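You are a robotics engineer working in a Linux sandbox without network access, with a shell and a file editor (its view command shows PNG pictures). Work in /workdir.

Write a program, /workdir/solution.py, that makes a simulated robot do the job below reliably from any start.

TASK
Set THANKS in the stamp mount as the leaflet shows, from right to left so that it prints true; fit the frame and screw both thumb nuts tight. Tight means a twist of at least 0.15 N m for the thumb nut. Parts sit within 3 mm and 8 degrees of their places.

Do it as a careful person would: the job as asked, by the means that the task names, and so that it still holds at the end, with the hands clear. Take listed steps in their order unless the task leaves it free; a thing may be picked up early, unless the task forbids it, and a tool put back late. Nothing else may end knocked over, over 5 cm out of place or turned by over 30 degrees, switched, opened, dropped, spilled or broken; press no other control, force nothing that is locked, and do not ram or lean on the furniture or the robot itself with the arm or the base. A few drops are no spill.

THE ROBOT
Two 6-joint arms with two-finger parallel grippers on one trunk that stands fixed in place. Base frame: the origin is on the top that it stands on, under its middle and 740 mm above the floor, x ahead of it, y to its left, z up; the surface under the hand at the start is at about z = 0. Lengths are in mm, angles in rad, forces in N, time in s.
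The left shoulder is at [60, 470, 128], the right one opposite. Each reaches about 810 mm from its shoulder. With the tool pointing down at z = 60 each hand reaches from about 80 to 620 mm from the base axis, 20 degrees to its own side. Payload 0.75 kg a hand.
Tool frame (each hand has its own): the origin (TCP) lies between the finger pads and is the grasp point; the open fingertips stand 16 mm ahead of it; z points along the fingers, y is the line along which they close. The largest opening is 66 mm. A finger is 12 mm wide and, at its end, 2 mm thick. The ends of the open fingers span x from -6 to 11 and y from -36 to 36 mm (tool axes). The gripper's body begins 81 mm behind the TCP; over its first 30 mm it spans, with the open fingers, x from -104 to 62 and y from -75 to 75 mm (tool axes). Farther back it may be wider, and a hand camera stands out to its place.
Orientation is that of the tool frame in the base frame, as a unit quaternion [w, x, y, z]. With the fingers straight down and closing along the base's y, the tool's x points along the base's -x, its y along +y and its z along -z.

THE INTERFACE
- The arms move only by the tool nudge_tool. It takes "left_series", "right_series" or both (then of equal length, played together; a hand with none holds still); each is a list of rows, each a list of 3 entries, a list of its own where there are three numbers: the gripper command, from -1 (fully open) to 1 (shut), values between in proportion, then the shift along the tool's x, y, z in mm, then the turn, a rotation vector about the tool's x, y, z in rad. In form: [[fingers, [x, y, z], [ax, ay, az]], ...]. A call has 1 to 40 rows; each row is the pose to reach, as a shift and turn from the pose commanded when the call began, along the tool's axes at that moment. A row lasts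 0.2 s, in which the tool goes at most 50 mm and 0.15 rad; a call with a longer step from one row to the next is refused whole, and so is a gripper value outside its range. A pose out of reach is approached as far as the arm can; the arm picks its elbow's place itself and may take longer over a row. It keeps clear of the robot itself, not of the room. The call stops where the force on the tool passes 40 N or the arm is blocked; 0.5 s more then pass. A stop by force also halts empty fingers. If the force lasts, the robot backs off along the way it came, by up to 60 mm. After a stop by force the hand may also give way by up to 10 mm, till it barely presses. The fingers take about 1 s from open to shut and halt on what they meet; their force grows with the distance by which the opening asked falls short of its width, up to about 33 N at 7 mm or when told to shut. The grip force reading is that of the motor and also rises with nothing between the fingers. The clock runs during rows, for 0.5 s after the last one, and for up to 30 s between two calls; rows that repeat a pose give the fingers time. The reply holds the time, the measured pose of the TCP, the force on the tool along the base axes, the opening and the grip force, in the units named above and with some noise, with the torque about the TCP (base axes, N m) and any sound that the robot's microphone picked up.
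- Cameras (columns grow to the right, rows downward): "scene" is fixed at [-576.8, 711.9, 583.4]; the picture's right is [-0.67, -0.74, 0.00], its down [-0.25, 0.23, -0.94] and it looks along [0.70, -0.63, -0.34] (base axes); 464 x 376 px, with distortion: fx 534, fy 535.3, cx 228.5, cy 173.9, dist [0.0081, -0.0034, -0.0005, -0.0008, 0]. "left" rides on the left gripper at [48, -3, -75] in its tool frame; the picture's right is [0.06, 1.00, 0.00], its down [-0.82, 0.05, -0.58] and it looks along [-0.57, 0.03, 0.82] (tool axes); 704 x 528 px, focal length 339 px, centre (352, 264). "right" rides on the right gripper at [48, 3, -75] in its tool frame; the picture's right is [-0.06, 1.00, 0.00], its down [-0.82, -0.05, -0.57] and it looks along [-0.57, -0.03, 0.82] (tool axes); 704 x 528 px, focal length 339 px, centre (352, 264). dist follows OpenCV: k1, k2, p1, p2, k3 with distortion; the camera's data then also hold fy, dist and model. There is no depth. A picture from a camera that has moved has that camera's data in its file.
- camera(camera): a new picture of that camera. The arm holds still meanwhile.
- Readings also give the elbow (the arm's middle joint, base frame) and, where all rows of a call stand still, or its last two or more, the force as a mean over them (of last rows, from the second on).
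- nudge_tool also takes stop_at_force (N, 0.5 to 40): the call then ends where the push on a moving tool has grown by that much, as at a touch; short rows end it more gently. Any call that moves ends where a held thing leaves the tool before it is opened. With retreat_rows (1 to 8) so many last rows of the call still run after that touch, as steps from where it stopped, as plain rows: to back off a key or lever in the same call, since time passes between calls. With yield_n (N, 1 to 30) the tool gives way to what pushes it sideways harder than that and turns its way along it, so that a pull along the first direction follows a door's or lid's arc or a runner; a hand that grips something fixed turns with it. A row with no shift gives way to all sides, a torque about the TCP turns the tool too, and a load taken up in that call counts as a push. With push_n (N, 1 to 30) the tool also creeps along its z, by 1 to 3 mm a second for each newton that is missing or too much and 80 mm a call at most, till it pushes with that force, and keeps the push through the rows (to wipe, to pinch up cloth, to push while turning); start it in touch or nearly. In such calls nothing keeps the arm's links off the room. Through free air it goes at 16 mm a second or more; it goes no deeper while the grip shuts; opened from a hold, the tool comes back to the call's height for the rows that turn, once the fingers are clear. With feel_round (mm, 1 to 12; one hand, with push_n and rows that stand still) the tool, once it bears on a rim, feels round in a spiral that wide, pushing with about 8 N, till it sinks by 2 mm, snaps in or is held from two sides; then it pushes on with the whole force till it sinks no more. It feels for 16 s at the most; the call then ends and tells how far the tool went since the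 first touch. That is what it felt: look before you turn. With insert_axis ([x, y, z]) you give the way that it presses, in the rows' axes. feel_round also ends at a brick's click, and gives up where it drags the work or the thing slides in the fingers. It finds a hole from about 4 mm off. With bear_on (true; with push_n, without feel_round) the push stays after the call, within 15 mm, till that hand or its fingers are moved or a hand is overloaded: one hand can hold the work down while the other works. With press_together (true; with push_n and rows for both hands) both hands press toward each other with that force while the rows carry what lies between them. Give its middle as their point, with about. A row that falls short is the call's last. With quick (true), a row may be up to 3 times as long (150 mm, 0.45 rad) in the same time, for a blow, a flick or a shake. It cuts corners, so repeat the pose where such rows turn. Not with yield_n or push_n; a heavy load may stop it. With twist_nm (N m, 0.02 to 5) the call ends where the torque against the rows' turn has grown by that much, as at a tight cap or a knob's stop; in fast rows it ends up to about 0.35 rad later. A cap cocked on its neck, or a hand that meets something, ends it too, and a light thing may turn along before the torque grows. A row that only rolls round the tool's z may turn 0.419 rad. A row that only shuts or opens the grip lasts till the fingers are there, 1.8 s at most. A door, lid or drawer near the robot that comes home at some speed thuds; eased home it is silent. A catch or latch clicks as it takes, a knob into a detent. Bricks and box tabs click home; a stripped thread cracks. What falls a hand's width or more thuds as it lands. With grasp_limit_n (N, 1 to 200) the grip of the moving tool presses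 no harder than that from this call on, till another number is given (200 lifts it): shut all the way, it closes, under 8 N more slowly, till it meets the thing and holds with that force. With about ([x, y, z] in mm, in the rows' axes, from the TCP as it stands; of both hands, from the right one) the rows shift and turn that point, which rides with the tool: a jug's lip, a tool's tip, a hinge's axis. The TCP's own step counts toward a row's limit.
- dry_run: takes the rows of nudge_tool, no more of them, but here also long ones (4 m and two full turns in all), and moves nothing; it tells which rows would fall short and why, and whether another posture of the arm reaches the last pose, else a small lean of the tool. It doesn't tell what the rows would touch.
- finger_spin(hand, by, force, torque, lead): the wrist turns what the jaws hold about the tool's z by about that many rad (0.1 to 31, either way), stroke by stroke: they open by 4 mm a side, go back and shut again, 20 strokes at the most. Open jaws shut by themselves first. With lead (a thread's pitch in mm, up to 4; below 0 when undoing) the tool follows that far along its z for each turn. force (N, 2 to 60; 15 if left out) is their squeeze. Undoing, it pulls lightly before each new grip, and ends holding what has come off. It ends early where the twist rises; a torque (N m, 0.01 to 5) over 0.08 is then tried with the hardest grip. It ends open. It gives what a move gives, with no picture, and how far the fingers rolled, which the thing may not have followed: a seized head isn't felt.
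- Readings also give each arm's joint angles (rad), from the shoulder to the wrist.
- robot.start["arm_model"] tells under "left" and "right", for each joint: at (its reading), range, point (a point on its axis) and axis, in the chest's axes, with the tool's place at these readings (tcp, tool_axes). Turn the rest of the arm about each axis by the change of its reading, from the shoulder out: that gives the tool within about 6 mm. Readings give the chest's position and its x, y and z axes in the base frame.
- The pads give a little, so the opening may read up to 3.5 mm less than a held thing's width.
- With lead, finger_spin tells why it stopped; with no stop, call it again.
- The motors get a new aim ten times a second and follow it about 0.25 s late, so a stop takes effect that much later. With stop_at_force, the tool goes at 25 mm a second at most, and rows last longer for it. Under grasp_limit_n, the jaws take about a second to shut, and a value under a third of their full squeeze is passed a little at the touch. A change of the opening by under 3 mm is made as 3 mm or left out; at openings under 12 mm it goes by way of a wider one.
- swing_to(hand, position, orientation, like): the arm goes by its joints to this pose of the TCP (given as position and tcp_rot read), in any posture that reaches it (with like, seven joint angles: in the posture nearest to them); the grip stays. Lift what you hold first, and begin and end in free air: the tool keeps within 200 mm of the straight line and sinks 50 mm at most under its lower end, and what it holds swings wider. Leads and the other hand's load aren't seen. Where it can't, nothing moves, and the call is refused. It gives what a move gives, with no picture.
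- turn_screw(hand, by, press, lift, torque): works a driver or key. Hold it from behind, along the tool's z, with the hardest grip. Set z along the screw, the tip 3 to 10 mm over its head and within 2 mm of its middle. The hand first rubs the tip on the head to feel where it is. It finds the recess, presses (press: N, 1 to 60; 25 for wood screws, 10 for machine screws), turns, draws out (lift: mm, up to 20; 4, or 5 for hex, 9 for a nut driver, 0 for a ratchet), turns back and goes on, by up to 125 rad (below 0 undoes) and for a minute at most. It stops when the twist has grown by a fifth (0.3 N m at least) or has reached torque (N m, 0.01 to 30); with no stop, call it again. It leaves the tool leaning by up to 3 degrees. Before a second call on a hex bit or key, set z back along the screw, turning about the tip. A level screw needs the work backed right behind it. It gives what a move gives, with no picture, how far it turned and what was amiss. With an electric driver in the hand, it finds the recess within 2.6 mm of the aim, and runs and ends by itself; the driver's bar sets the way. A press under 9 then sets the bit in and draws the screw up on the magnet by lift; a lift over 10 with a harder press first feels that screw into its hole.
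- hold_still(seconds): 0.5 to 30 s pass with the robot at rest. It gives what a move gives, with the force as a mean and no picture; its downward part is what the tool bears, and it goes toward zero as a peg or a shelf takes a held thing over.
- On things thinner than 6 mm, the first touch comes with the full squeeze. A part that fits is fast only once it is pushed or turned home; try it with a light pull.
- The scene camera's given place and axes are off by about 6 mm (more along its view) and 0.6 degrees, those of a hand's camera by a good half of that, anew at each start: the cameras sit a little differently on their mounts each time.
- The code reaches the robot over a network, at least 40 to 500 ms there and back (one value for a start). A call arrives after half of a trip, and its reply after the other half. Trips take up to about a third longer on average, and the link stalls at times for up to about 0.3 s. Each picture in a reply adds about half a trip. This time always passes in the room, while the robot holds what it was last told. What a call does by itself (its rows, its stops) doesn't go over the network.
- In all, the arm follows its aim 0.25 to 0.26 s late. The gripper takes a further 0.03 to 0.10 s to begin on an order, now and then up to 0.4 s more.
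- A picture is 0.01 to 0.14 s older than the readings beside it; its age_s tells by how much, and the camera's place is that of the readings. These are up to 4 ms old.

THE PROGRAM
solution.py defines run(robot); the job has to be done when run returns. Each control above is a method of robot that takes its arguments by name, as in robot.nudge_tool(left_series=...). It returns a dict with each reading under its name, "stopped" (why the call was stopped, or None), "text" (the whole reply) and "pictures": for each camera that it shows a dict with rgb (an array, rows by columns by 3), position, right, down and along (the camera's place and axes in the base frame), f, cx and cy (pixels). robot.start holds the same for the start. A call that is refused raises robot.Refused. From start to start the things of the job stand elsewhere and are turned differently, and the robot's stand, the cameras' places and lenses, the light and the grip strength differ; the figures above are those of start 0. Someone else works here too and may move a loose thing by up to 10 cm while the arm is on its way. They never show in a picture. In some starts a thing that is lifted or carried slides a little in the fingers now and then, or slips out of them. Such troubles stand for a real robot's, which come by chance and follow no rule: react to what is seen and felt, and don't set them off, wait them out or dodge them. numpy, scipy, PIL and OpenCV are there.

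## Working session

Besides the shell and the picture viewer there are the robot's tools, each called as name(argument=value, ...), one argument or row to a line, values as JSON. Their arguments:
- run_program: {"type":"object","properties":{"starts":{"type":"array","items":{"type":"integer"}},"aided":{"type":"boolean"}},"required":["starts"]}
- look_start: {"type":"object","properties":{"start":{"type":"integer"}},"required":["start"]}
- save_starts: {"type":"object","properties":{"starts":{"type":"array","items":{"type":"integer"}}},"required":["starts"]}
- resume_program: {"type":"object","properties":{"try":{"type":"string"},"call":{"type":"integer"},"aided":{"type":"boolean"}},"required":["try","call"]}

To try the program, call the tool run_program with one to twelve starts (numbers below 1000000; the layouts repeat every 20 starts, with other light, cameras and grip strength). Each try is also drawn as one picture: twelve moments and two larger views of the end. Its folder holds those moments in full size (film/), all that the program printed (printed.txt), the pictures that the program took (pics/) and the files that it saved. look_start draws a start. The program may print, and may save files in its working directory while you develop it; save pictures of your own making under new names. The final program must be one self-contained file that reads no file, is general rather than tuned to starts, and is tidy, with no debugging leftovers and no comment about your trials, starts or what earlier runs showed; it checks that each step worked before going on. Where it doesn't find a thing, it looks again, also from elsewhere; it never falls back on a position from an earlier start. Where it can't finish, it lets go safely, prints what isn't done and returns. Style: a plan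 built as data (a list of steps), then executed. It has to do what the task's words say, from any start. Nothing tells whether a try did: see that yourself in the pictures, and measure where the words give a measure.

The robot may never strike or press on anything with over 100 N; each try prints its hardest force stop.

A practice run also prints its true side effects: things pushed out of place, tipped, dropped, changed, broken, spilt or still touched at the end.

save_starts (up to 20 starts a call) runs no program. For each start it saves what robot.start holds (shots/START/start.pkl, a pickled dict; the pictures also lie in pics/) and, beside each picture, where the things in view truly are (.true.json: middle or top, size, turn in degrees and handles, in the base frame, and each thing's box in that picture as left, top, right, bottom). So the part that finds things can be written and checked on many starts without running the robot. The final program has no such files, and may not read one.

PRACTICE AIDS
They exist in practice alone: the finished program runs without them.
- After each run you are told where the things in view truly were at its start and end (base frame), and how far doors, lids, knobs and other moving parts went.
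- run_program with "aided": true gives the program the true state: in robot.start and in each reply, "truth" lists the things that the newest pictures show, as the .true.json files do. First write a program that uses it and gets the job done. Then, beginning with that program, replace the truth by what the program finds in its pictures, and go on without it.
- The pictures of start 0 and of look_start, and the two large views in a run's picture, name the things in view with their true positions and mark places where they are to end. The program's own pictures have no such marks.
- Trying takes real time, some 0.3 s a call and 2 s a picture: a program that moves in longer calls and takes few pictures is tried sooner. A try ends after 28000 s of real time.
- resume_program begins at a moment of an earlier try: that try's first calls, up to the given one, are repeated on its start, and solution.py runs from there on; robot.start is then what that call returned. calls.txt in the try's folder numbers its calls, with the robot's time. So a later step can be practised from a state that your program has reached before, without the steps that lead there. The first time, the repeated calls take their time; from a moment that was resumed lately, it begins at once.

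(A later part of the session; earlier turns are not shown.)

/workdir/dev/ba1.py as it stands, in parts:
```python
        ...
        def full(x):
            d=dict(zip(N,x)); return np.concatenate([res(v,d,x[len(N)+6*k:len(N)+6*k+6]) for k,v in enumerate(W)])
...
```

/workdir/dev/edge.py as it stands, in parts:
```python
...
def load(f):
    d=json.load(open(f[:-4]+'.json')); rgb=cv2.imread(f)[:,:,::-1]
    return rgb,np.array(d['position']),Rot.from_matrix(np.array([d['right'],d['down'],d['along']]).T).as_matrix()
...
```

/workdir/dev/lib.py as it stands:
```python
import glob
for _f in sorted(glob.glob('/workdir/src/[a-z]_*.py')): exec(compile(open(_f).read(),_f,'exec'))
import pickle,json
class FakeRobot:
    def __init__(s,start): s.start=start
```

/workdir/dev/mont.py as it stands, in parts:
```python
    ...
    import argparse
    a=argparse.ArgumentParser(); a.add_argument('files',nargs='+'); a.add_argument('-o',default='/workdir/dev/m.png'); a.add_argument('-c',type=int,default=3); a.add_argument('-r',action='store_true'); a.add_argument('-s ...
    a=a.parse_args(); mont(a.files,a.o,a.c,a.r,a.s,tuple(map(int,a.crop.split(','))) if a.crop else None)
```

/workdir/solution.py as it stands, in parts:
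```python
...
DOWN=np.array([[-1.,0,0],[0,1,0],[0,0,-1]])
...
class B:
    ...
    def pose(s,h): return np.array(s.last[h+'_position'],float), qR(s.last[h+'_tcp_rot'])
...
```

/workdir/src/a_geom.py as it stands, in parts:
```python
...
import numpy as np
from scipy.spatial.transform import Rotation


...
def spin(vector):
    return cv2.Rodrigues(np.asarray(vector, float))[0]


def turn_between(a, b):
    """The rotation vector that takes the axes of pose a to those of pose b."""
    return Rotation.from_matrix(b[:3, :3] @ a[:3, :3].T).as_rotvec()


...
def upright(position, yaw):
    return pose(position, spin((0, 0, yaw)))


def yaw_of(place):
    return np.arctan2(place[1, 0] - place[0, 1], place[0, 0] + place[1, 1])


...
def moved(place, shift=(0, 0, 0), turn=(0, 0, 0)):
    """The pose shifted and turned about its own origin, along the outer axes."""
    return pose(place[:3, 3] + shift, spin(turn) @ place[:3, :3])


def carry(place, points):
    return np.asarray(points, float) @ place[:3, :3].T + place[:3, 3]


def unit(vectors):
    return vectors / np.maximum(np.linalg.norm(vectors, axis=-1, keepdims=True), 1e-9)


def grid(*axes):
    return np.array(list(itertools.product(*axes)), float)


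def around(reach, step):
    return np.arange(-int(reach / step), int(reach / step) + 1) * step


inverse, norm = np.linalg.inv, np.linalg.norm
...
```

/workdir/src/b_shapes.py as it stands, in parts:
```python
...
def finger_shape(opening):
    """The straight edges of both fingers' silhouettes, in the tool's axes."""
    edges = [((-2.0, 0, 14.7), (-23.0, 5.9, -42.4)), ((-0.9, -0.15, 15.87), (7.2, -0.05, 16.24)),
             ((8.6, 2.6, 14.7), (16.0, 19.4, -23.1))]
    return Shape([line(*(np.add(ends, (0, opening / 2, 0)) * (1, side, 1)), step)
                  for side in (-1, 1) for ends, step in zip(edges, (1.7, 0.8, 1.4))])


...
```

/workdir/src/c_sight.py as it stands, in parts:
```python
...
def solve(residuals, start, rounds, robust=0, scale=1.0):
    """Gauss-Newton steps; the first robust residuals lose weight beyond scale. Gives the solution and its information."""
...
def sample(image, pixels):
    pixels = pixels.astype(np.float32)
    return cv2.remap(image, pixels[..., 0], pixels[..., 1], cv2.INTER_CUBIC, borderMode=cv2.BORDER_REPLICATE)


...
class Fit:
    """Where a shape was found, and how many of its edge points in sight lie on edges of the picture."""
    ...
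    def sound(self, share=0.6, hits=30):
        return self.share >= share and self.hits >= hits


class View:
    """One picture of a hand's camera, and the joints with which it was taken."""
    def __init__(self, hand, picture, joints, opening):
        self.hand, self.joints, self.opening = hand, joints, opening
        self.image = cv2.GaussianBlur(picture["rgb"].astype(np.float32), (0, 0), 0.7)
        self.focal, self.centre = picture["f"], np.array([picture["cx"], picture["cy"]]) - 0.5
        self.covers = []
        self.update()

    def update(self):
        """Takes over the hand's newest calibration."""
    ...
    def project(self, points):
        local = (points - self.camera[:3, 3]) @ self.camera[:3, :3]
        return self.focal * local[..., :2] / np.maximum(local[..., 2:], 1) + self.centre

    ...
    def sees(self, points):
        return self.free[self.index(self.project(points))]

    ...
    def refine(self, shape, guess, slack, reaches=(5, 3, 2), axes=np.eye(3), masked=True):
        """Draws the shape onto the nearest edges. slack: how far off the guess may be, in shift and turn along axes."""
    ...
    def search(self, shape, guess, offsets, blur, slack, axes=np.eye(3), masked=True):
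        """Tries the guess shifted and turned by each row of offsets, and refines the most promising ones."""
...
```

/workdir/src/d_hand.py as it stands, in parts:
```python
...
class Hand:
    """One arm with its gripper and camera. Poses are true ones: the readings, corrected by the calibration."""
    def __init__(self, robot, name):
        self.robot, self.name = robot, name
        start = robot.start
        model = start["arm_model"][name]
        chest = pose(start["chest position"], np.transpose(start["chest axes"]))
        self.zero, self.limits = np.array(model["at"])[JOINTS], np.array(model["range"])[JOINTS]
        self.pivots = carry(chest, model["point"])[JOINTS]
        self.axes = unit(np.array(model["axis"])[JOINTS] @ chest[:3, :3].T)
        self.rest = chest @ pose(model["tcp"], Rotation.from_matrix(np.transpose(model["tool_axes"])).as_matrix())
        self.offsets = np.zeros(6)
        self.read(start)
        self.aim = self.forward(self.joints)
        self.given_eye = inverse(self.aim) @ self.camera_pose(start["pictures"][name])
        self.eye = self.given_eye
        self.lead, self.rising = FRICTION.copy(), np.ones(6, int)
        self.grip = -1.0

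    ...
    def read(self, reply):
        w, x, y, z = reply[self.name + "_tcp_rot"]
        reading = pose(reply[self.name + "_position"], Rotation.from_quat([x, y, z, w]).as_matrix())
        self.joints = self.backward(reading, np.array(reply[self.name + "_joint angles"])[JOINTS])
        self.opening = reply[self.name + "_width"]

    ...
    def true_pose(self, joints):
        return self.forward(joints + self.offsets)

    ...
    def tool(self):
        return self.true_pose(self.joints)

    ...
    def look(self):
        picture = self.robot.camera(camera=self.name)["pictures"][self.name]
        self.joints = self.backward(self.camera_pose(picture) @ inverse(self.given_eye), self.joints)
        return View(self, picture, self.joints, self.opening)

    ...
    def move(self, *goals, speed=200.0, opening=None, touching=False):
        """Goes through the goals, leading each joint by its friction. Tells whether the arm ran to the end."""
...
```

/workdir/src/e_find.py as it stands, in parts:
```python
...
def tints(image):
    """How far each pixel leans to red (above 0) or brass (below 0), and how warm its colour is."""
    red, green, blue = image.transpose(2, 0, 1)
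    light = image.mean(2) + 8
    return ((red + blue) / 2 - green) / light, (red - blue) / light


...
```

View /workdir/dev/m1.png

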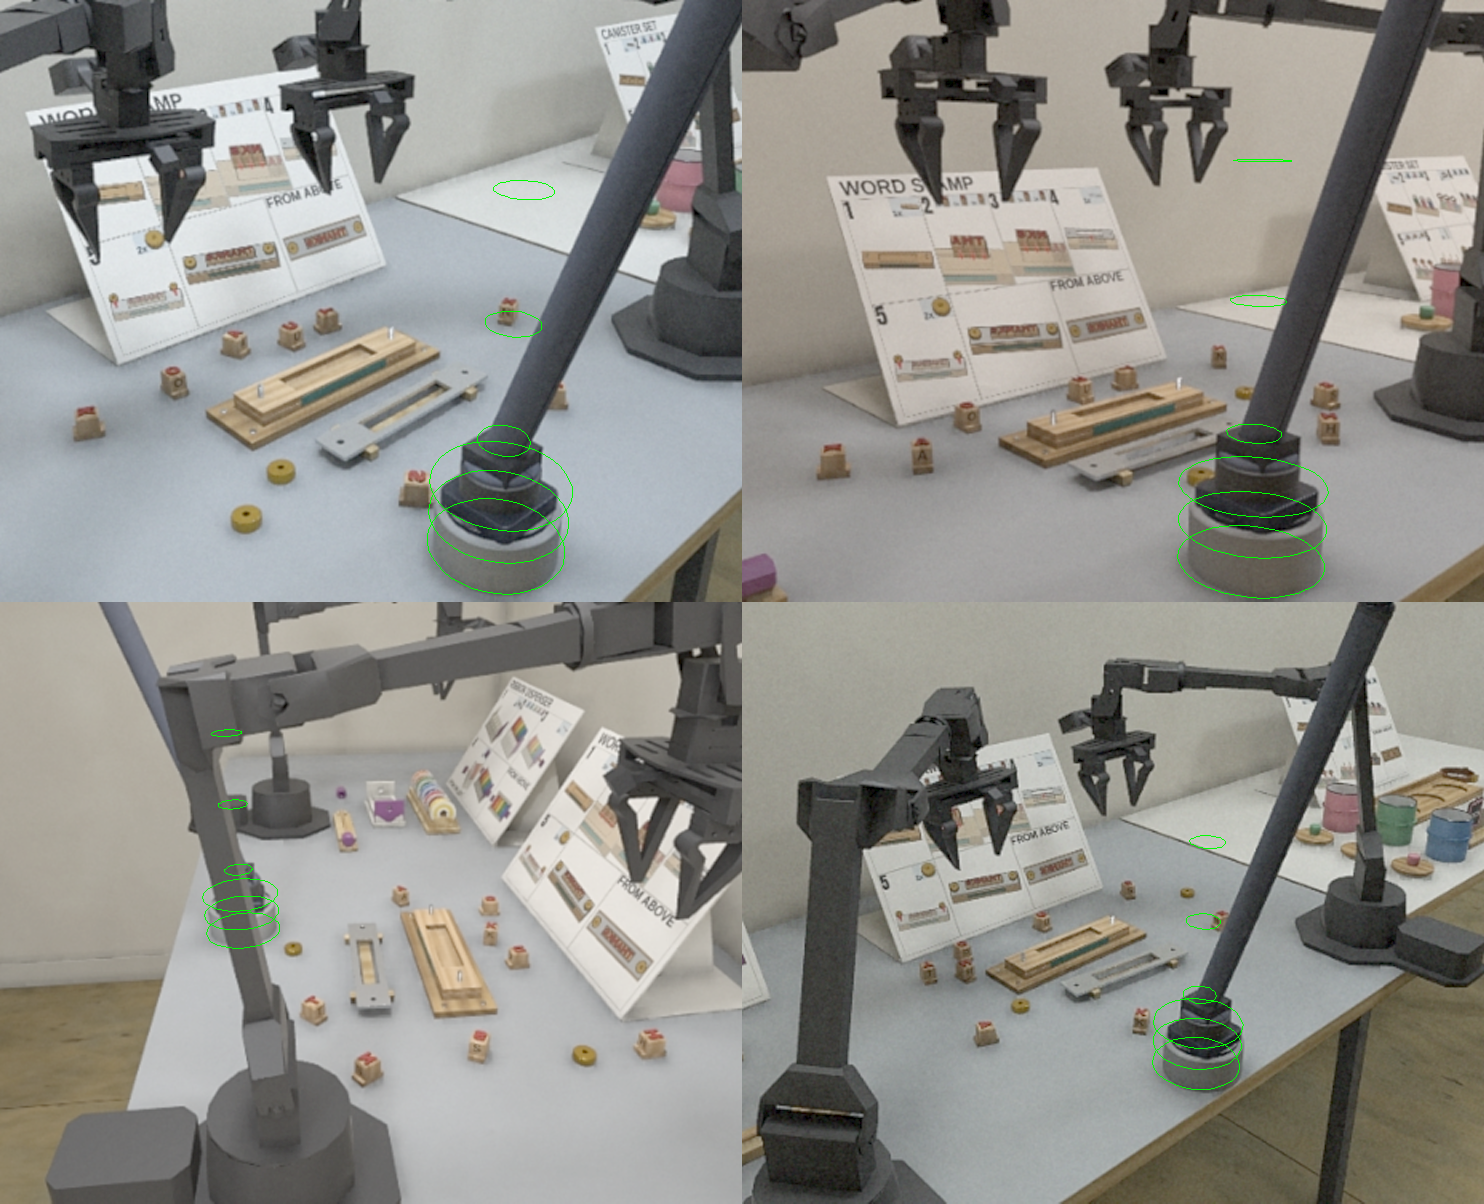

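```bash
cd /workdir
python3 - <<'E'
import re
p='/workdir/src/a_geom.py'; s=open(p).read()
s=s.replace('''from scipy.spatial.transform import Rotation
''','''from scipy.optimize import linear_sum_assignment
from scipy.spatial.transform import Rotation
''')
s=s.replace('''def carry(place, points):''','''def raised(place, height):
    return moved(place, (0, 0, height))


def difference(a, b):
    """How pose b lies in the axes of pose a, as shift and rotation vector."""
    step = inverse(a) @ b
    return np.r_[step[:3, 3], turn_between(np.eye(4), step)]


def carry(place, points):''')
s+='''STILL = np.eye(4)
'''
open(p,'w').write(s)
p='/workdir/src/c_sight.py'; s=open(p).read()
s=s.replace('''picture["rgb"].astype(np.float32), (0, 0), 0.7)''','''picture["rgb"].astype(np.float32) * hand.white, (0, 0), 0.7)''')
open(p,'w').write(s)
p='/workdir/src/d_hand.py'; s=open(p).read()
s=s.replace('''        self.eye = self.given_eye
''','''        self.eye, self.white = self.given_eye, np.ones(3, np.float32)
''')
open(p,'w').write(s)
E
cat > src/f_calibrate.py <<'E'


# ---------------------------------------------------------------- calibration

TABLE = np.array([[40, -520], [600, 340]])
CELL = 2.0
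CELLS = np.stack(np.meshgrid(*(np.arange(*ends, CELL) for ends in TABLE.T), indexing="ij"), axis=2)
# How far the joints' readings and the camera's given place on the hand may be off.
DOUBT = np.array([0.012, 0.012, 0.012, 0.04, 0.04, 0.04, 2.5, 2.5, 3.7, 0.0045, 0.0045, 0.0045])
WIDE = (50, 50, 50, 0.3, 0.3, 0.3)


def from_above(view, z):
    """The picture laid onto a level plane over the table, and which of its cells the camera sees well."""
    points = np.dstack([CELLS, np.full(CELLS.shape[:2], z)])
    eye = view.camera[:3, 3]
    return sample(view.image, view.project(points)), view.sees(points) & (norm(points - eye, axis=2) < 2 * eye[2])


def balance_white(hand, views):
    """Scales the camera's colours so that the table is a middling grey."""
    table = np.vstack([image[seen] for image, seen in (from_above(view, 0) for view in views)])
    gain = np.float32(120 / np.median(table, axis=0))
    hand.white = hand.white * gain
    for view in views:
        view.image *= gain


def wooden(image):
    lean, warmth = tints(image)
    return (warmth > 0.22) & (lean < 0.15)


def facing(view, place):
    """Axes whose z points from the place to the camera."""
    toward = unit(view.camera[:3, 3] - place[:3, 3])
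    across = unit(np.cross(place[:3, 1], toward))
    return np.transpose([across, np.cross(toward, across), toward])


def find_mount(view):
    """Fits the mount to a patch of wood of its size, if the picture shows one."""
    image, seen = from_above(view, 12)
    wood = cv2.morphologyEx((wooden(image) & seen).astype(np.uint8), cv2.MORPH_CLOSE, np.ones((3, 3)))
    wood = cv2.morphologyEx(wood, cv2.MORPH_OPEN, cv2.getStructuringElement(cv2.MORPH_ELLIPSE, (29, 29)))
    for outline in cv2.findContours(wood, cv2.RETR_EXTERNAL, cv2.CHAIN_APPROX_NONE)[0]:
        corners = TABLE[0] + CELL * cv2.boxPoints(cv2.minAreaRect(outline))[:, ::-1]
        short, long = sorted((corners[1] - corners[0], corners[2] - corners[1]), key=norm)
        if 65 < norm(short) < 115 and 230 < norm(long) < 320:
            guess = upright((*corners.mean(0), 0), np.arctan(-long[0] / (long[1] + 1e-9)))
            tilts = around(0.09, 0.045)
            offsets = grid(around(9, 3), around(12, 4), around(24, 12), tilts, tilts, around(0.05, 0.025))
            return view.search(SHAPES["mount"], guess, offsets, 2.5, WIDE, facing(view, guess))
    return Fit(STILL, 0, 0, None)


class Observation:
    """Where a camera saw the mount, or its own fingers, and how much each direction of that counts."""

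    def __init__(self, view, fit, of_fingers):
        self.hand, self.joints, self.of_fingers = view.hand, view.joints, of_fingers
        self.seen = inverse(view.camera) @ fit.place
        spread = 4 * inverse(fit.information) + np.diag([0.4, 0.4, 0.4, 0.0025, 0.0025, 0.0025]) ** 2
        self.weights = np.linalg.cholesky(inverse(spread)).T

    def misses(self, mount):
        thing = STILL if self.of_fingers else inverse(self.hand.true_pose(self.joints)) @ mount
        return self.weights @ difference(self.seen, inverse(self.hand.eye) @ thing)


def observe(view, shape, guess, reaches, of_fingers=False):
    slack = (4, 4, 4, 0.01, 0.01, 0.01) if of_fingers else WIDE
    fit = view.refine(shape, guess, slack, reaches, guess[:3, :3], masked=not of_fingers)
    return [Observation(view, fit, of_fingers)] if fit.sound(0.6, 60) else []


def observe_fingers(view):
    return observe(view, finger_shape(view.opening), view.tool, (30, 20, 12, 8, 5, 3, 2), True)


def adjust(hands, observations, mount):
    """Sets the joints' offsets and the cameras' places to agree best with the observations. Gives the mount's place."""
    def apply(x):
        for hand, part in zip(hands, x[3:].reshape(-1, 12) * DOUBT):
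            hand.offsets, hand.eye = part[:6], moved(hand.given_eye, part[6:9], part[9:])
        return moved(mount, (100 * x[0], 100 * x[1], 0), (0, 0, x[2]))

    def residuals(x):
        place = apply(x)
        return np.concatenate([observation.misses(place) for observation in observations] + [x])

    start = np.zeros(3 + 12 * len(hands))
    return apply(solve(residuals, solve(residuals, start, 2)[0], 4, 6 * len(observations), 2.5)[0])
E
cat > dev/t_mount.py <<'E'
exec(open('/workdir/dev/lib.py').read())
import time
for s in range(20):
    st=pickle.load(open(f'shots/{s}/start.pkl','rb'))
    for h in('left','right'):
        H=Hand(FakeRobot(st),h); v=View(H,st['pictures'][h],H.joints,66); t0=time.time()
        balance_white(H,[v]); o=observe_fingers(v)
        if o: adjust([H],o,STILL); v.update()
        t1=time.time()
        f=find_mount(v)
        print(s,h[0],H.white.round(2),len(o),difference(H.given_eye,H.eye).round(3)*[1,1,1,1000,1000,1000],f'{t1-t0:.1f}s {time.time()-t1:.1f}s',f.hits,round(f.share,2),f.place[:3,3].round(1),np.degrees(turn_between(STILL,f.place)).round(1))
E
python3 dev/t_mount.py
```

```text
0 l [1.02 1.07 1.21] 1 [-2.328 -4.745  3.136  0.     0.     5.   ] 0.1s 0.0s 0 0.0 [0. 0. 0.] [0. 0. 0.]
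0 r [0.99 1.04 1.13] 1 [ 4.021  0.417 -2.403  0.     2.    -5.   ] 0.1s 1.0s 550 0.96 [338.8 -58.    4.6] [ 1.6 -1.5  0.7]
1 l [0.97 0.9  0.88] 1 [ 1.337 -2.738 -4.468  1.     2.    -2.   ] 0.1s 0.0s 0 0.0 [0. 0. 0.] [0. 0. 0.]
1 r [0.96 0.92 0.92] 1 [ 2.402 -0.806  2.101  3.     0.     3.   ] 0.1s 0.0s 0 0.0 [0. 0. 0.] [0. 0. 0.]
2 l [1.07 1.11 1.2 ] 1 [ 1.635  0.193  5.901  1.     3.    -2.   ] 0.1s 0.0s 0 0.0 [0. 0. 0.] [0. 0. 0.]
2 r [0.88 0.88 0.91] 1 [-3.885  0.418 -3.234 -0.    -4.    -1.   ] 0.1s 1.0s 556 0.96 [334.3 -57.6   1.7] [ 2.1  0.  -0.7]
3 l [1.21 1.26 1.4 ] 1 [-1.851  2.631 -0.349 -0.    -2.    -3.   ] 0.1s 0.9s 467 0.98 [335.8 -61.4  -2.6] [1.5 1.  0.5]
3 r [1.1  1.16 1.29] 1 [-3.922 -1.181 -4.309  3.    -3.    -0.   ] 0.1s 1.0s 570 0.99 [326.9 -55.    5.6] [ 3.   1.5 -1.2]
4 l [0.92 0.97 1.03] 1 [ 2.249 -0.718  3.984  2.    -2.    -2.   ] 0.1s 0.0s 0 0.0 [0. 0. 0.] [0. 0. 0.]
4 r [0.82 0.83 0.86] 1 [-3.694  3.989  2.283 -2.    -3.     3.   ] 0.1s 0.0s 0 0.0 [0. 0. 0.] [0. 0. 0.]
5 l [1.18 1.18 1.22] 1 [-2.28   0.866  4.077  2.    -0.    -1.   ] 0.1s 1.1s 513 0.96 [ 294.1 -119.4    2.6] [ 0.3 -0.4  1.7]
5 r [0.99 0.94 0.94] 1 [-2.438  0.652 -0.2    4.    -3.     4.   ] 0.1s 0.0s 0 0.0 [0. 0. 0.] [0. 0. 0.]
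6 l [1.   1.05 1.13] 1 [-1.119  0.675 -3.349 -6.    -2.    -1.   ] 0.1s 1.1s 457 0.97 [341.5 -72.9   0.9] [-0.  -0.3  2.8]
6 r [1.13 1.12 1.15] 1 [-0.574  2.083 -4.89   1.    -1.     1.   ] 0.1s 1.0s 564 0.97 [346.9 -76.6  -2.2] [-0.8 -0.7 -2.9]
7 l [1.08 1.05 1.07] 1 [-0.493 -3.562  6.298  0.     2.    -2.   ] 0.1s 0.0s 0 0.0 [0. 0. 0.] [0. 0. 0.]
7 r [0.76 0.78 0.81] 1 [-4.656  0.453 -3.954 -1.    -4.    -0.   ] 0.1s 1.1s 557 0.97 [332.7 -69.6   0.5] [ 0.7  1.9 -4.1]
8 l [0.75 0.72 0.71] 1 [-2.537 -0.86   4.427  1.     3.    -2.   ] 0.1s 0.0s 0 0.0 [0. 0. 0.] [0. 0. 0.]
8 r [0.77 0.77 0.76] 1 [ 2.137 -1.476  0.791  0.    -3.    -1.   ] 0.1s 0.0s 0 0.0 [0. 0. 0.] [0. 0. 0.]
9 l [1.07 1.04 1.06] 1 [-2.933 -0.986  5.455  3.    -4.    -5.   ] 0.1s 0.0s 0 0.0 [0. 0. 0.] [0. 0. 0.]
9 r [1.04 1.03 1.04] 1 [-0.917  2.883 -4.404  1.    -2.     5.   ] 0.1s 1.2s 509 0.89 [339.8 -74.8  -0.5] [-1.  -0.1 -0.1]
10 l [0.97 1.03 1.13] 1 [ 0.557  0.938 -0.134 -7.    -2.     2.   ] 0.1s 0.0s 0 0.0 [0. 0. 0.] [0. 0. 0.]
10 r [1.04 1.12 1.25] 1 [-2.201 -0.079  1.259 -1.    -1.     0.   ] 0.1s 0.0s 0 0.0 [0. 0. 0.] [0. 0. 0.]
11 l [0.86 0.89 0.96] 1 [ 2.254 -2.624  4.858  1.     7.    -5.   ] 0.1s 1.0s 431 0.99 [335.  -69.6   2.8] [-0.4  1.2  2.5]
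11 r [0.89 0.91 0.97] 1 [-1.414  0.161 -4.255  1.    -3.    -3.   ] 0.1s 0.0s 0 0.0 [0. 0. 0.] [0. 0. 0.]
12 l [1.19 1.15 1.19] 1 [ 3.295 -0.372 -2.235  3.     5.     1.   ] 0.1s 0.0s 0 0.0 [0. 0. 0.] [0. 0. 0.]
12 r [1.09 1.05 1.07] 1 [ 1.97  -0.379  1.515  3.    -2.    -4.   ] 0.1s 1.0s 478 0.93 [ 292.9 -176.7   -2.7] [-1.1 -0.5 -0.8]
13 l [1.1  1.09 1.16] 1 [-1.334 -2.506 -1.02   2.     1.    -3.   ] 0.1s 0.0s 0 0.0 [0. 0. 0.] [0. 0. 0.]
13 r [1.16 1.12 1.17] 1 [-0.402  0.367 -2.772 -0.    -3.    -2.   ] 0.1s 0.0s 0 0.0 [0. 0. 0.] [0. 0. 0.]
14 l [1.29 1.22 1.14] 1 [-1.443 -2.019 -0.69   3.     1.    -1.   ] 0.1s 1.0s 493 0.96 [341.2 -57.7  -6. ] [ 2.8 -1.5 -1.8]
14 r [1.02 0.98 0.93] 1 [-0.298  3.272 -3.173 -2.    -1.     4.   ] 0.1s 0.0s 0 0.0 [0. 0. 0.] [0. 0. 0.]
15 l [1.03 0.98 0.97] 1 [-1.735  2.824 -0.611  1.    -1.     3.   ] 0.1s 0.0s 0 0.0 [0. 0. 0.] [0. 0. 0.]
15 r [1.09 1.04 1.06] 1 [ 3.637 -1.366  4.325  4.     2.     1.   ] 0.1s 0.0s 0 0.0 [0. 0. 0.] [0. 0. 0.]
16 l [0.98 1.03 1.09] 1 [-0.369 -0.256  1.721 -5.     2.    -4.   ] 0.1s 0.0s 0 0.0 [0. 0. 0.] [0. 0. 0.]
16 r [1.03 1.01 1.02] 1 [-1.039 -1.757 -6.481  0.    -3.     2.   ] 0.1s 0.0s 0 0.0 [0. 0. 0.] [0. 0. 0.]
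17 l [0.96 0.9  0.88] 1 [-2.509 -0.634  4.421 -2.     1.     4.   ] 0.1s 0.0s 0 0.0 [0. 0. 0.] [0. 0. 0.]
17 r [0.97 0.93 0.93] 1 [ 1.85  -0.208  0.807  0.    -0.    -3.   ] 0.1s 0.0s 0 0.0 [0. 0. 0.] [0. 0. 0.]
18 l [0.8  0.82 0.87] 1 [ 0.337 -0.036  3.348 -1.     3.    -4.   ] 0.1s 1.0s 440 0.94 [335.1 -71.5  -2.4] [ 0.7 -1.6 -2.7]
18 r [0.83 0.82 0.85] 1 [ 2.14   3.187 -8.13   1.    -3.     7.   ] 0.1s 0.9s 513 0.88 [350.3 -68.4   4.2] [ 0.9 -0.5 -5.5]
19 l [0.94 1.01 1.12] 1 [ 2.265 -2.583 -0.683  4.     6.    -3.   ] 0.1s 0.0s 0 0.0 [0. 0. 0.] [0. 0. 0.]
19 r [1.1  1.16 1.3 ] 1 [ 0.452 -0.133  7.83   4.    -1.     2.   ] 0.1s 0.9s 548 0.94 [329.1 -65.5   2. ] [ 1.   1.3 -1.1]
```

```bash
cd /workdir && ls runs/003_start0/pics | head -8; head -20 runs/003_start0/calls.txt; python3 - <<'E'
import pickle,numpy as np
from PIL import Image
import glob
L=pickle.load(open('runs/003_start0/log.pkl','rb'))
c=[r for k,kw,r in L if k=='cam']
print(c[0].keys(), c[0]['pictures'].keys(), {k:type(v) for k,v in list(c[0]['pictures'].values())[0].items()})
for f in sorted(glob.glob('runs/003_start0/pics/*.png'))[:6]:
    print(f,[np.array_equal(np.array(Image.open(f).convert('RGB')),list(r['pictures'].values())[0]['rgb']) for r in c[:3]])
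print([r for k,kw,r in L if k=='nudge'][0]['text'])
E
```

```text
000_left.json
000_left.png
000_right.json
000_right.png
000_scene.json
000_scene.png
003_right.json
003_right.png
1 2.6 s nudge_tool
2 4.8 s nudge_tool
3 5.2 s camera
4 6.8 s nudge_tool
5 7.2 s camera
6 9.1 s nudge_tool
7 9.4 s camera
8 11.7 s nudge_tool
9 12.1 s camera
10 14.1 s nudge_tool
11 14.4 s camera
12 16.3 s nudge_tool
13 16.6 s camera
14 20.7 s nudge_tool
15 21.0 s camera
16 22.9 s nudge_tool
17 23.2 s camera
18 24.9 s nudge_tool
19 25.2 s camera
20 27.7 s nudge_tool
dict_keys(['stopped', 'text', 'taken', 'truth', 'pictures']) dict_keys(['right']) {'position': <class 'numpy.ndarray'>, 'right': <class 'numpy.ndarray'>, 'down': <class 'numpy.ndarray'>, 'along': <class 'numpy.ndarray'>, 'f': <class 'float'>, 'cx': <class 'float'>, 'cy': <class 'float'>, 'age_s': <class 'float'>, 'rgb': <class 'numpy.ndarray'>}
runs/003_start0/pics/000_left.png [False, False, False]
runs/003_start0/pics/000_right.png [False, False, False]
runs/003_start0/pics/000_scene.png [False, False, False]
runs/003_start0/pics/003_right.png [True, False, False]
runs/003_start0/pics/006_right.png [False, True, False]
runs/003_start0/pics/008_right.png [False, False, True]
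time_s: 2.6
left_position: [253.8, 328.2, 248.6]
left_tcp_rot: [0.0, 0.002, 1.0, -0.003]
left_ft_force: [5.4, -5.4, 3.2]
left_moment: [-0.11, -0.25, 0.01]
left_width: 66.0
left_grasp_force: 0.1
left_joint angles: [0.628, -0.393, 0.0, 1.895, 0.003, 1.637, 0.625]
left_elbow: [12.2, 505.2, 428.1]
right_position: [312.4, -167.4, 256.6]
right_tcp_rot: [-0.003, 0.0, 1.0, -0.004]
right_ft_force: [-0.7, -1.0, -0.3]
right_moment: [0.09, -0.03, 0.02]
right_width: 66.0
right_grasp_force: 0.1
right_joint angles: [0.876, 0.133, 0.0, 1.307, -0.002, 1.712, 0.876]
right_elbow: [123.0, -393.9, 418.1]
left joints allow a turn about the tool's z of: [3.665, -2.443]
chest position: [0.1, 0.1, 128.1]
chest axes: [[1.0, 0.0, 0.0], [0.0, 1.0, 0.0], [0.0, 0.0, 1.0]]
```

```bash
cd /workdir && cat > dev/trace.py <<'E'


# ---- dev only
import pickle as _pickle, base64 as _b64, time as _time, zlib as _zlib, traceback as _tb
np.set_printoptions(precision=2, suppress=True, linewidth=200)
class Trace:
    def __init__(s, robot):
        s.r, s.log, s.start, s.Refused = robot, [], robot.start, robot.Refused
        s.truth, s.pics, s.states, s.t = robot.start.get('truth'), 0, {}, 0
        s.log.append(('start', {}, s.slim(robot.start)))
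    def slim(s, rep):
        return {**rep, 'pictures': {k: {a: b for a, b in v.items() if a != 'rgb'} for k, v in rep.get('pictures', {}).items()}}
    def __getattr__(s, m):
        def call(**kw):
            rep = getattr(s.r, m)(**kw); s.log.append((m, kw, s.slim(rep)))
            s.truth = rep.get('truth') or s.truth; s.t = rep.get('time_s', s.t); s.pics += m == 'camera'
            if m != 'camera': s.last = rep
            if rep['stopped'] or 'short by' in rep['text'] or m == 'finger_spin' or 'sound' in rep['text']:
                note('REPLY', m, rep['stopped'], [l for l in rep['text'].split('\n') if not l.startswith(('left_', 'right_', 'chest', 'time_s', 'left joints', 'right joints'))])
            return rep
        return call
TRACE = None
def note(*a):
    f = lambda x: f'{x:.2f}' if isinstance(x, (float, np.floating)) else (show(x) if isinstance(x, np.ndarray) and x.shape == (4, 4) else str(x))
    print(f'[{len(TRACE.log) - 1 + CALL0} p{TRACE.pics} {TRACE.t:.0f}s]' if TRACE else '', *map(f, a))
def show(p):
    return f'<{p[0,3]:.1f} {p[1,3]:.1f} {p[2,3]:.1f} y{np.degrees(yaw_of(p if p[2,2] > 0 else p @ pose(axes=DOWN))):.1f} t{np.degrees(p[0,2]):.1f},{np.degrees(p[1,2]):.1f}>'
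def dd(d): return '(' + ' '.join(f'{x:.1f}' for x in d[:3]) + ' | ' + ' '.join(f'{x:.1f}' for x in np.degrees(d[3:])) + ')'
def truth(name):
    key = {'frame': 'metal frame', 'mount': 'stamp mount'}.get(name, 'thumb nut' if 'nut' in name else f'letter {name.lower()} block')
    return [(t['centre'], t['yaw'], t['tilt']) for t in (TRACE and TRACE.truth) or [] if t['name'] == key]
def force(hand): return TRACE.last[hand.name + '_ft_force'], TRACE.last[hand.name + '_moment']
def dump_state(job):
    d = lambda o, skip: {k: v for k, v in vars(o).items() if k not in skip}
    return _pickle.dumps((d(job, ('hands', 'robot', 'held')), [d(h, ('robot',)) for h in job.hands]))
def load_state(blob, robot):
    j, hs = _pickle.loads(blob); job = Job.__new__(Job); vars(job).update(j); job.robot = robot; job.hands = []; job.held = None
    for h in hs:
        o = Hand.__new__(Hand); vars(o).update(h); o.robot = robot; job.hands.append(o)
    return job
def checkpoint(job, k):
    if TRACE: TRACE.states[k] = (len(TRACE.log) - 1 + CALL0, dump_state(job))
def run(robot):
    global TRACE
    TRACE = Trace(robot); t0 = _time.process_time()
    try:
        job = load_state(_zlib.decompress(_b64.b64decode(STATE)), TRACE) if STATE else Job(TRACE)
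        if EXTRA: exec(EXTRA, {**globals(), 'job': job})
        else: job.execute(PLAN[FIRST:LAST], FIRST)
    except Exception:
        print(_tb.format_exc())
    finally:
        note('END cpu', _time.process_time() - t0)
        _pickle.dump((TRACE.log, TRACE.states), open('log.pkl', 'wb'))
E
cat > dev/build.py <<'E'
"""build.py [--final] [--last N] [--resume RUN STEP] [--extra file]"""
import glob,argparse,pickle,base64,zlib,re
a=argparse.ArgumentParser(); a.add_argument('--final',action='store_true'); a.add_argument('--last',type=int); a.add_argument('--resume',nargs=2); a.add_argument('--extra'); a.add_argument('-o',default='/workdir/solution.py'); a=a.parse_args()
s=''.join(open(f).read() for f in sorted(glob.glob('/workdir/src/[a-z]_*.py')))
if a.final:
    s=''.join(l for l in s.splitlines(True) if not l.rstrip().endswith('#dev'))
    s=s.replace(', first=0):  #DEV','):')
else:
    st,first,call='',0,0
    if a.resume:
        d=glob.glob(f'/workdir/runs/{int(a.resume[0]):03d}_*')[0]; first=int(a.resume[1]); call,blob=pickle.load(open(d+'/log.pkl','rb'))[1][first]
        st=base64.b64encode(zlib.compress(blob)).decode(); print('resume',d.split('/')[-1],'call',call)
    s+=open('/workdir/dev/trace.py').read()+f'\nSTATE,FIRST,LAST,CALL0={st!r},{first},{a.last},{call}\nEXTRA={(open(a.extra).read() if a.extra else "")!r}\n'
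open(a.o,'w').write(s); compile(s,'s','exec'); print(len(s.splitlines()),'lines')
E
cat > dev/lib.py <<'E'
import glob
for _f in sorted(glob.glob('/workdir/src/[a-z]_*.py'))+['/workdir/dev/trace.py']: exec(compile(open(_f).read(),_f,'exec'))
import pickle,json
from PIL import Image
CALL0=0
class FakeRobot:
    Refused=RuntimeError
    def __init__(s,start): s.start=start
def rundir(n): return glob.glob(f'/workdir/runs/{int(n):03d}_*')[0]
class Replay:
    """returns the logged replies of a run in order (optionally from a checkpoint)"""
    Refused=RuntimeError
    def __init__(s,n,step=None):
        s.d=rundir(n); s.log,s.states=pickle.load(open(s.d+'/log.pkl','rb')); s.k=0
        fs=[f for f in sorted(glob.glob(s.d+'/pics/*.png')) if not f.split('/')[-1].startswith('000')]
        cams=[i for i,l in enumerate(s.log) if l[0]=='camera']; s.files=dict(zip(cams,fs[len(fs)-len(cams):])); s.cams=cams
        s.start=s.log[0][2]; s.call0=min([c for c,_ in s.states.values()] or [0])
        if step is not None: s.k=s.states[step][0]-s.call0
    def reply(s,k):
        m,kw,rep=s.log[k]
        if m=='camera': rep={**rep,'pictures':{c:{**p,'rgb':np.array(Image.open(s.files[k]).convert('RGB'))} for c,p in rep['pictures'].items()}}
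        return rep
    def __getattr__(s,m):
        def call(**kw):
            s.k+=1
            assert s.log[s.k][0]==m,(s.k,m,s.log[s.k][0])
            return s.reply(s.k)
        return call
    def job(s,step=None): return load_state(s.states[max(s.states) if step is None else step][1],s)
    def view(s,job,p):
        """p-th picture (from 1)"""
        k=s.cams[p-1]; name=s.log[k][1]['camera']; h=[h for h in job.hands if h.name==name][0]
        h.read([l[2] for l in s.log[:k] if name+'_position' in l[2]][-1]); s.k=k-1; return h.look()
def draw(view,items,scale=2,crop=None,gamma=0.8):
    im=(255*np.clip(view.image[...,::-1]/255,0,1)**gamma).astype(np.uint8); im=cv2.resize(im,None,fx=scale,fy=scale,interpolation=cv2.INTER_CUBIC)
    for k,(shape,place) in enumerate(items):
        for p in view.outline(shape,place)[1]: cv2.circle(im,tuple(np.clip(((p+.5)*scale-.5)*16,-1e6,1e6).astype(int)),12,[(0,255,0),(255,255,0),(255,0,255),(0,255,255)][k%4],-1,cv2.LINE_AA,4)
    return im if crop is None else im[crop[1]*scale:crop[3]*scale,crop[0]*scale:crop[2]*scale]
E
cat > src/g_bench.py <<'E'


# ---------------------------------------------------------------- what stands where

WORD = "THANKS"
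NUTS = ("first nut", "second nut")
PARK = {"left": (270, 330, 250), "right": (270, -330, 250)}
# Tours over the table: for each hand, the tool's yaw and the points from which it looks.
TOURS = [
    {"left": (-np.pi / 2, grid([310], range(300, 50, -60), [230])),
     "right": (np.pi / 2, grid([310], range(-440, -50, 55), [230]))},
    {"left": (0.0, grid([160, 260, 360], [120], [200])),
     "right": (0.0, np.vstack([grid([160, 260, 360], [-120], [200]), grid([400, 310, 220], [-300], [200])]))},
]


class Trouble(Exception):
    """A step did not go as it should."""


def kind_of(name):
    return "nut" if name in NUTS else name


def pointing_down(position, yaw):
    return pose(position, spin((0, 0, yaw)) @ DOWN)


def apart(a, b):
    return norm(a[:2, 3] - b[:2, 3])


class Bench:
    """The two hands, and the places of the things as last seen."""

    def __init__(self, robot):
        self.robot = robot
        self.hands = [Hand(robot, name) for name in ("left", "right")]
        self.places, self.fitted = {}, []

    def park(self, hand):
        hand.move(raised(hand.tool, max(0, 100 - hand.tool[2, 3])), pointing_down(PARK[hand.name], 0), opening=WIDEST)

    def tour(self, stations):
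        views = []
        for hand in self.hands:
            self.park(hand)
        for hand in self.hands:
            yaw, points = stations[hand.name]
            for point in points:
                hand.move(pointing_down(point, yaw))
                views.append(hand.look())
            self.park(hand)
        return views

    def calibrate(self, views):
        """Finds the mount, and by it and the fingers how the hands truly stand."""
        fingers, sights = [], []
        for hand in self.hands:
            own = [view for view in views if view.hand is hand]
            balance_white(hand, own)
            fingers += sum((observe_fingers(view) for view in own[-3:]), [])
        adjust(self.hands, fingers, STILL)
        for hand in self.hands:
            for view in reversed([view for view in views if view.hand is hand]):
                view.update()
                fit = find_mount(view)
                if fit.sound(0.75, 200):
                    sights += observe(view, SHAPES["mount"], fit.place, (3, 2))
                    mount = upright((*fit.place[:2, 3], 0), yaw_of(fit.place))
                    break
            else:
                raise Trouble(f"the {hand.name} camera did not find the mount")
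        for reaches in ((6, 4, 3, 2), (3, 2, 2)):
            mount = adjust(self.hands, fingers + sights, mount)
            for view in views:
                view.update()
            sights = sum((observe(view, SHAPES["mount"], mount, reaches) for view in views), [])
        self.places["mount"] = adjust(self.hands, fingers + sights, mount)
        for view in views:
            view.update()
        note('mount', self.places["mount"], truth('mount'), len(fingers), len(sights))  #dev
        for hand in self.hands: note(hand.name, (hand.offsets * 1000).round(), dd(difference(hand.given_eye, hand.eye)), [round(norm(o.misses(self.places["mount"])), 1) for o in fingers + sights if o.hand is hand])  #dev
E
cat > src/z_run.py <<'E'
class Job(Bench):
    pass
E
cat > dev/x_survey.py <<'E'
checkpoint(job,0)
views=job.tour(TOURS[0])
job.calibrate(views)
checkpoint(job,1)
T={}
for l in TRACE.log:
    for t in l[2].get('truth') or []: T[(t['name'],tuple(t['centre'])) if 'nut' in t['name'] else t['name']]=t
L,R=job.hands
def visit(t,z,dy,op=66):
    for hand in (R,L):
        for yaw in (dy,dy+np.pi):
            g=pointing_down((*t['centre'][:2],z),np.radians(t['yaw'])+yaw)
            if hand.reaches(g) and (np.cos(np.radians(t['yaw'])+yaw)<0.1 or t['centre'][0]<380):
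                hand.move(raised(g,110-z),g,opening=op); note(t['name'],hand.name,dd(difference(g,hand.tool)),(hand.lead*1000).round().tolist())
                hand.move(g); note('   again',dd(difference(g,hand.tool))); hand.look()
                hand.move(raised(g,110-z))
                if hand is L: job.park(L)
                else: job.park(R)
                return
for t in T.values():
    if t['name']=='metal frame': visit(t,90,0); visit(t,60,np.pi)
    if t['name'] in('thumb nut','letter s block','letter h block','letter n block') and t['centre'][0]>130: visit(t,70,0)
E
python3 dev/build.py --extra dev/x_survey.py
```

```text
819 lines
```

run_program(
  starts=[7,12],
  aided=true,
)

```text
start 7: the program ran to its end; ended at 119 s after 66 calls; force stops 0; side effects: none; picture: runs/008_start7/film.png
truly, at the start (base frame, mm): letter t block middle [421.0, 111.0, 14.0], turned -15.0 degrees; letter h block middle [404.0, -290.0, 14.0], turned -138.0 degrees; letter a block middle [283.0, 106.0, 14.0], turned 169.0 degrees; letter n block middle [541.0, -308.0, 14.0], turned -50.0 degrees; letter k block middle [385.0, -66.0, 14.0], turned -2.0 degrees; letter s block middle [405.0, -13.0, 14.0], turned 7.0 degrees; metal frame middle [200.0, -55.0, 14.0], turned -112.0 degrees; thumb nut middle [466.0, -10.0, 6.0], turned 138.0 degrees; thumb nut middle [326.0, -269.0, 6.0], turned 19.0 degrees; letter o block middle [439.0, 60.0, 14.0], turned -94.0 degrees; stamp mount middle [335.0, -70.0, 20.0], turned -90.0 degrees; letter u block middle [435.0, -96.0, 14.0], turned -87.0 degrees; frame rest middle [200.0, -55.0, 6.0], turned -112.0 degrees; leaflet middle [620.0, -46.0, 133.0], turned -92.0 degrees; wooden rod middle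 [238.0, 436.0, 20.0], turned 90.0 degrees; yellow ribbon spool middle [442.0, 436.0, 42.0], turned 0.0 degrees
truly, at the end (base frame, mm): letter t block middle [421.0, 111.0, 14.0], turned -15.0 degrees; letter h block middle [404.0, -290.0, 14.0], turned -138.0 degrees; letter a block middle [283.0, 106.0, 14.0], turned 169.0 degrees; letter n block middle [541.0, -308.0, 14.0], turned -50.0 degrees; letter k block middle [385.0, -66.0, 14.0], turned -2.0 degrees; letter s block middle [405.0, -13.0, 14.0], turned 7.0 degrees; metal frame middle [200.0, -55.0, 14.0], turned -112.0 degrees; thumb nut middle [466.0, -10.0, 6.0], turned 138.0 degrees; thumb nut middle [326.0, -269.0, 6.0], turned 19.0 degrees; wooden rod middle [238.0, 436.0, 20.0], turned 90.0 degrees; rod rest middle [238.0, 433.0, 11.0], turned -90.0 degrees; yellow ribbon spool middle [442.0, 436.0, 42.0], turned 0.0 degrees; dispenser cradle middle [335.0, 540.0, 29.0], turned -90.0 degrees; stamp mount middle [335.0, -70.0, 20.0], turned -90.0 degrees; spool rest middle [442.0, 540.0, 18.0], turned -90.0 degrees; letter u block middle [435.0, -96.0, 14.0], turned -87.0 degrees
[30 p13 39s] mount <337.6 -71.7 0.0 y0.0 t0.0,0.0> [([335.0, -70.0, 20.0], -90.0, 0)] 6 13
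[30 p13 39s] left [-23.  -1.   2.  63.  -3. -39.] (-0.7 -3.8 6.3 | 0.0 0.2 -0.1) [np.float64(0.5), np.float64(0.4), np.float64(0.4), np.float64(1.0), np.float64(0.9), np.float64(0.9), np.float64(1.1), np.float64(2.0)]
[30 p13 39s] right [ 11.   0.   1. -34. -10. -65.] (-4.7 0.3 -4.1 | -0.0 -0.2 -0.0) [np.float64(0.5), np.float64(0.5), np.float64(0.5), np.float64(0.6), np.float64(0.9), np.float64(1.3), np.float64(0.7), np.float64(0.9), np.float64(0.6), np.float64(0.7), np.float64(1.4)]
[32 p13 52s] letter h block right (0.2 -1.5 -0.6 | 0.5 0.2 -0.1) [[1.0, -11.0, -5.0, -14.0, -2.0, 8.0], [3.0, 11.0, 4.0, -6.0, 4.0, 12.0]]
[33 p13 53s]    again (-0.2 1.0 -0.4 | -0.3 0.1 0.3)
[39 p14 66s] letter n block right (-1.6 -1.0 4.2 | -0.7 -0.5 -0.6) [[4.0, -12.0, -9.0, -11.0, -3.0, 3.0], [7.0, 10.0, 7.0, -6.0, 6.0, 10.0]]
[40 p14 67s]    again (-2.0 1.0 7.9 | -0.9 -0.5 -0.3)
[46 p15 82s] letter s block right (-2.2 -1.9 7.5 | -0.9 -0.3 -0.1) [[-2.0, -31.0, -0.0, -10.0, -9.0, 3.0], [4.0, -2.0, 13.0, -2.0, 2.0, 12.0]]
[47 p15 83s]    again (0.4 1.0 4.8 | -0.6 -0.1 0.0)
[52 p16 95s] metal frame right (-0.2 0.7 -2.9 | 0.8 -0.8 -0.4) [[2.0, -24.0, -0.0, -3.0, -3.0, -2.0], [4.0, 10.0, 3.0, -0.0, 4.0, 7.0]]
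[53 p16 96s]    again (2.1 0.6 1.8 | 0.7 0.5 -0.4)
[57 p17 104s] metal frame right (-1.6 -0.2 0.7 | 0.6 0.0 -0.5) [[-2.0, -16.0, -10.0, -0.0, 0.0, -5.0], [2.0, 14.0, -1.0, 3.0, 6.0, 4.0]]
[58 p17 106s]    again (0.4 0.1 3.0 | 0.2 0.2 -0.3)
[62 p18 114s] thumb nut right (-1.9 1.8 -1.0 | -0.2 0.1 -0.5) [[-1.0, -16.0, -11.0, -4.0, -2.0, 3.0], [3.0, 13.0, 3.0, 2.0, 6.0, 8.0]]
[63 p18 115s]    again (-0.4 0.6 -0.3 | -0.1 -0.1 0.3)
[66 p19 118s] END cpu 9.27

start 12: the program ran to its end; ended at 144 s after 72 calls; force stops 0; side effects: none; picture: runs/008_start12/film.png
truly, at the start (base frame, mm): letter t block middle [359.0, 3.0, 14.0], turned 98.0 degrees; letter h block middle [388.0, 51.0, 14.0], turned -136.0 degrees; letter a block middle [439.0, 82.0, 14.0], turned 141.0 degrees; letter n block middle [245.0, -367.0, 14.0], turned -62.0 degrees; letter k block middle [387.0, -99.0, 14.0], turned -149.0 degrees; letter s block middle [403.0, -328.0, 14.0], turned -74.0 degrees; metal frame middle [153.0, -144.0, 14.0], turned -115.0 degrees; thumb nut middle [272.0, 53.0, 6.0], turned 164.0 degrees; thumb nut middle [335.0, -436.0, 6.0], turned 108.0 degrees; letter o block middle [389.0, -40.0, 14.0], turned -94.0 degrees; stamp mount middle [285.0, -170.0, 20.0], turned -90.0 degrees; frame rest middle [153.0, -144.0, 6.0], turned -115.0 degrees; letter u block middle [385.0, -196.0, 14.0], turned -87.0 degrees; leaflet middle [575.0, -215.0, 133.0], turned -88.0 degrees; wooden rod middle [188.0, 336.0, 20.0], turned 90.0 degrees; yellow ribbon spool middle [392.0, 336.0, 42.0], turned 0.0 degrees
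truly, at the end (base frame, mm): letter t block middle [359.0, 3.0, 14.0], turned 98.0 degrees; letter h block middle [388.0, 51.0, 14.0], turned -136.0 degrees; letter a block middle [439.0, 82.0, 14.0], turned 141.0 degrees; letter n block middle [245.0, -367.0, 14.0], turned -62.0 degrees; letter k block middle [387.0, -99.0, 14.0], turned -149.0 degrees; letter s block middle [403.0, -328.0, 14.0], turned -74.0 degrees; metal frame middle [153.0, -144.0, 14.0], turned -115.0 degrees; thumb nut middle [332.0, 53.0, 6.0], turned 143.0 degrees; thumb nut middle [335.0, -436.0, 6.0], turned 108.0 degrees; wooden rod middle [188.0, 336.0, 20.0], turned 90.0 degrees; rod rest middle [188.0, 333.0, 11.0], turned -90.0 degrees; stamp mount middle [285.0, -170.0, 20.0], turned -90.0 degrees; letter u block middle [385.0, -196.0, 14.0], turned -87.0 degrees; frame rest middle [153.0, -144.0, 6.0], turned -115.0 degrees; leaflet middle [569.0, 440.0, 133.0], turned -90.0 degrees; leaflet middle [575.0, -215.0, 133.0], turned -88.0 degrees
[30 p13 41s] mount <284.4 -167.5 0.0 y0.1 t0.0,0.0> [] 6 13
[30 p13 41s] left [  8.  -1.   5. -34.   9. -30.] (3.1 -0.3 -2.2 | 0.2 0.4 0.1) [np.float64(0.5), np.float64(0.5), np.float64(0.6), np.float64(1.3), np.float64(0.7), np.float64(1.5), np.float64(1.3), np.float64(0.9)]
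[30 p13 41s] right [ -6.   3.  -3.  29.   4. -16.] (2.3 -0.4 1.6 | 0.1 -0.3 -0.3) [np.float64(0.7), np.float64(0.8), np.float64(0.7), np.float64(0.8), np.float64(0.6), np.float64(0.6), np.float64(1.2), np.float64(1.1), np.float64(1.3), np.float64(1.3), np.float64(1.1)]
[32 p13 54s] letter h block left (-2.2 -0.3 -0.5 | 0.5 0.1 -0.1) [[2.0, -8.0, -9.0, -13.0, 1.0, 2.0], [4.0, 16.0, 4.0, -6.0, 11.0, 7.0]]
[33 p13 55s]    again (-0.0 -1.8 5.5 | 0.7 0.1 -0.1)
[38 p14 66s] letter n block right (-1.2 1.8 -1.9 | -0.8 0.1 0.2) [[1.0, -11.0, -8.0, -4.0, -3.0, -0.0], [6.0, 16.0, 3.0, 4.0, 4.0, 5.0]]
[39 p14 68s]    again (-0.1 0.5 0.4 | -0.2 -0.1 -0.2)
[43 p15 77s] letter s block right (-1.8 -0.5 0.3 | -0.2 -0.0 -0.0) [[-1.0, -14.0, -10.0, -3.0, -3.0, 1.0], [6.0, 10.0, 4.0, 5.0, 7.0, 3.0]]
[44 p15 78s]    again (-0.8 -0.3 0.8 | -0.1 -0.0 -0.2)
[49 p16 93s] metal frame right (1.0 0.5 0.1 | -0.5 0.1 0.3) [[-5.0, -15.0, -14.0, -1.0, -2.0, -4.0], [-1.0, 10.0, 2.0, 7.0, 7.0, 2.0]]
[50 p16 94s]    again (0.8 1.8 0.4 | -0.3 -0.0 0.2)
[55 p17 108s] metal frame right (-1.2 -1.8 0.5 | 0.7 0.2 -0.3) [[-3.0, -17.0, -7.0, 6.0, -5.0, -9.0], [-1.0, 7.0, 9.0, 9.0, 6.0, -0.0]]
[56 p17 109s]    again (-0.3 -1.1 1.9 | 0.4 0.3 -0.2)
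[61 p18 121s] thumb nut right (1.5 -0.1 4.5 | -0.8 0.3 -0.2) [[-0.0, -18.0, -6.0, 6.0, -8.0, -3.0], [2.0, 2.0, 11.0, 10.0, 3.0, 4.0]]
[62 p18 122s]    again (-0.9 1.3 10.5 | -1.2 -0.1 0.3)
[68 p19 136s] thumb nut right (-0.5 -1.7 -5.7 | 1.4 -0.4 0.1) [[3.0, -18.0, -10.0, -3.0, -5.0, 3.0], [5.0, 2.0, 5.0, 4.0, 5.0, 5.0]]
[69 p19 138s]    again (-1.3 0.4 -2.4 | 0.5 -0.4 0.2)
[72 p20 143s] END cpu 9.38
```

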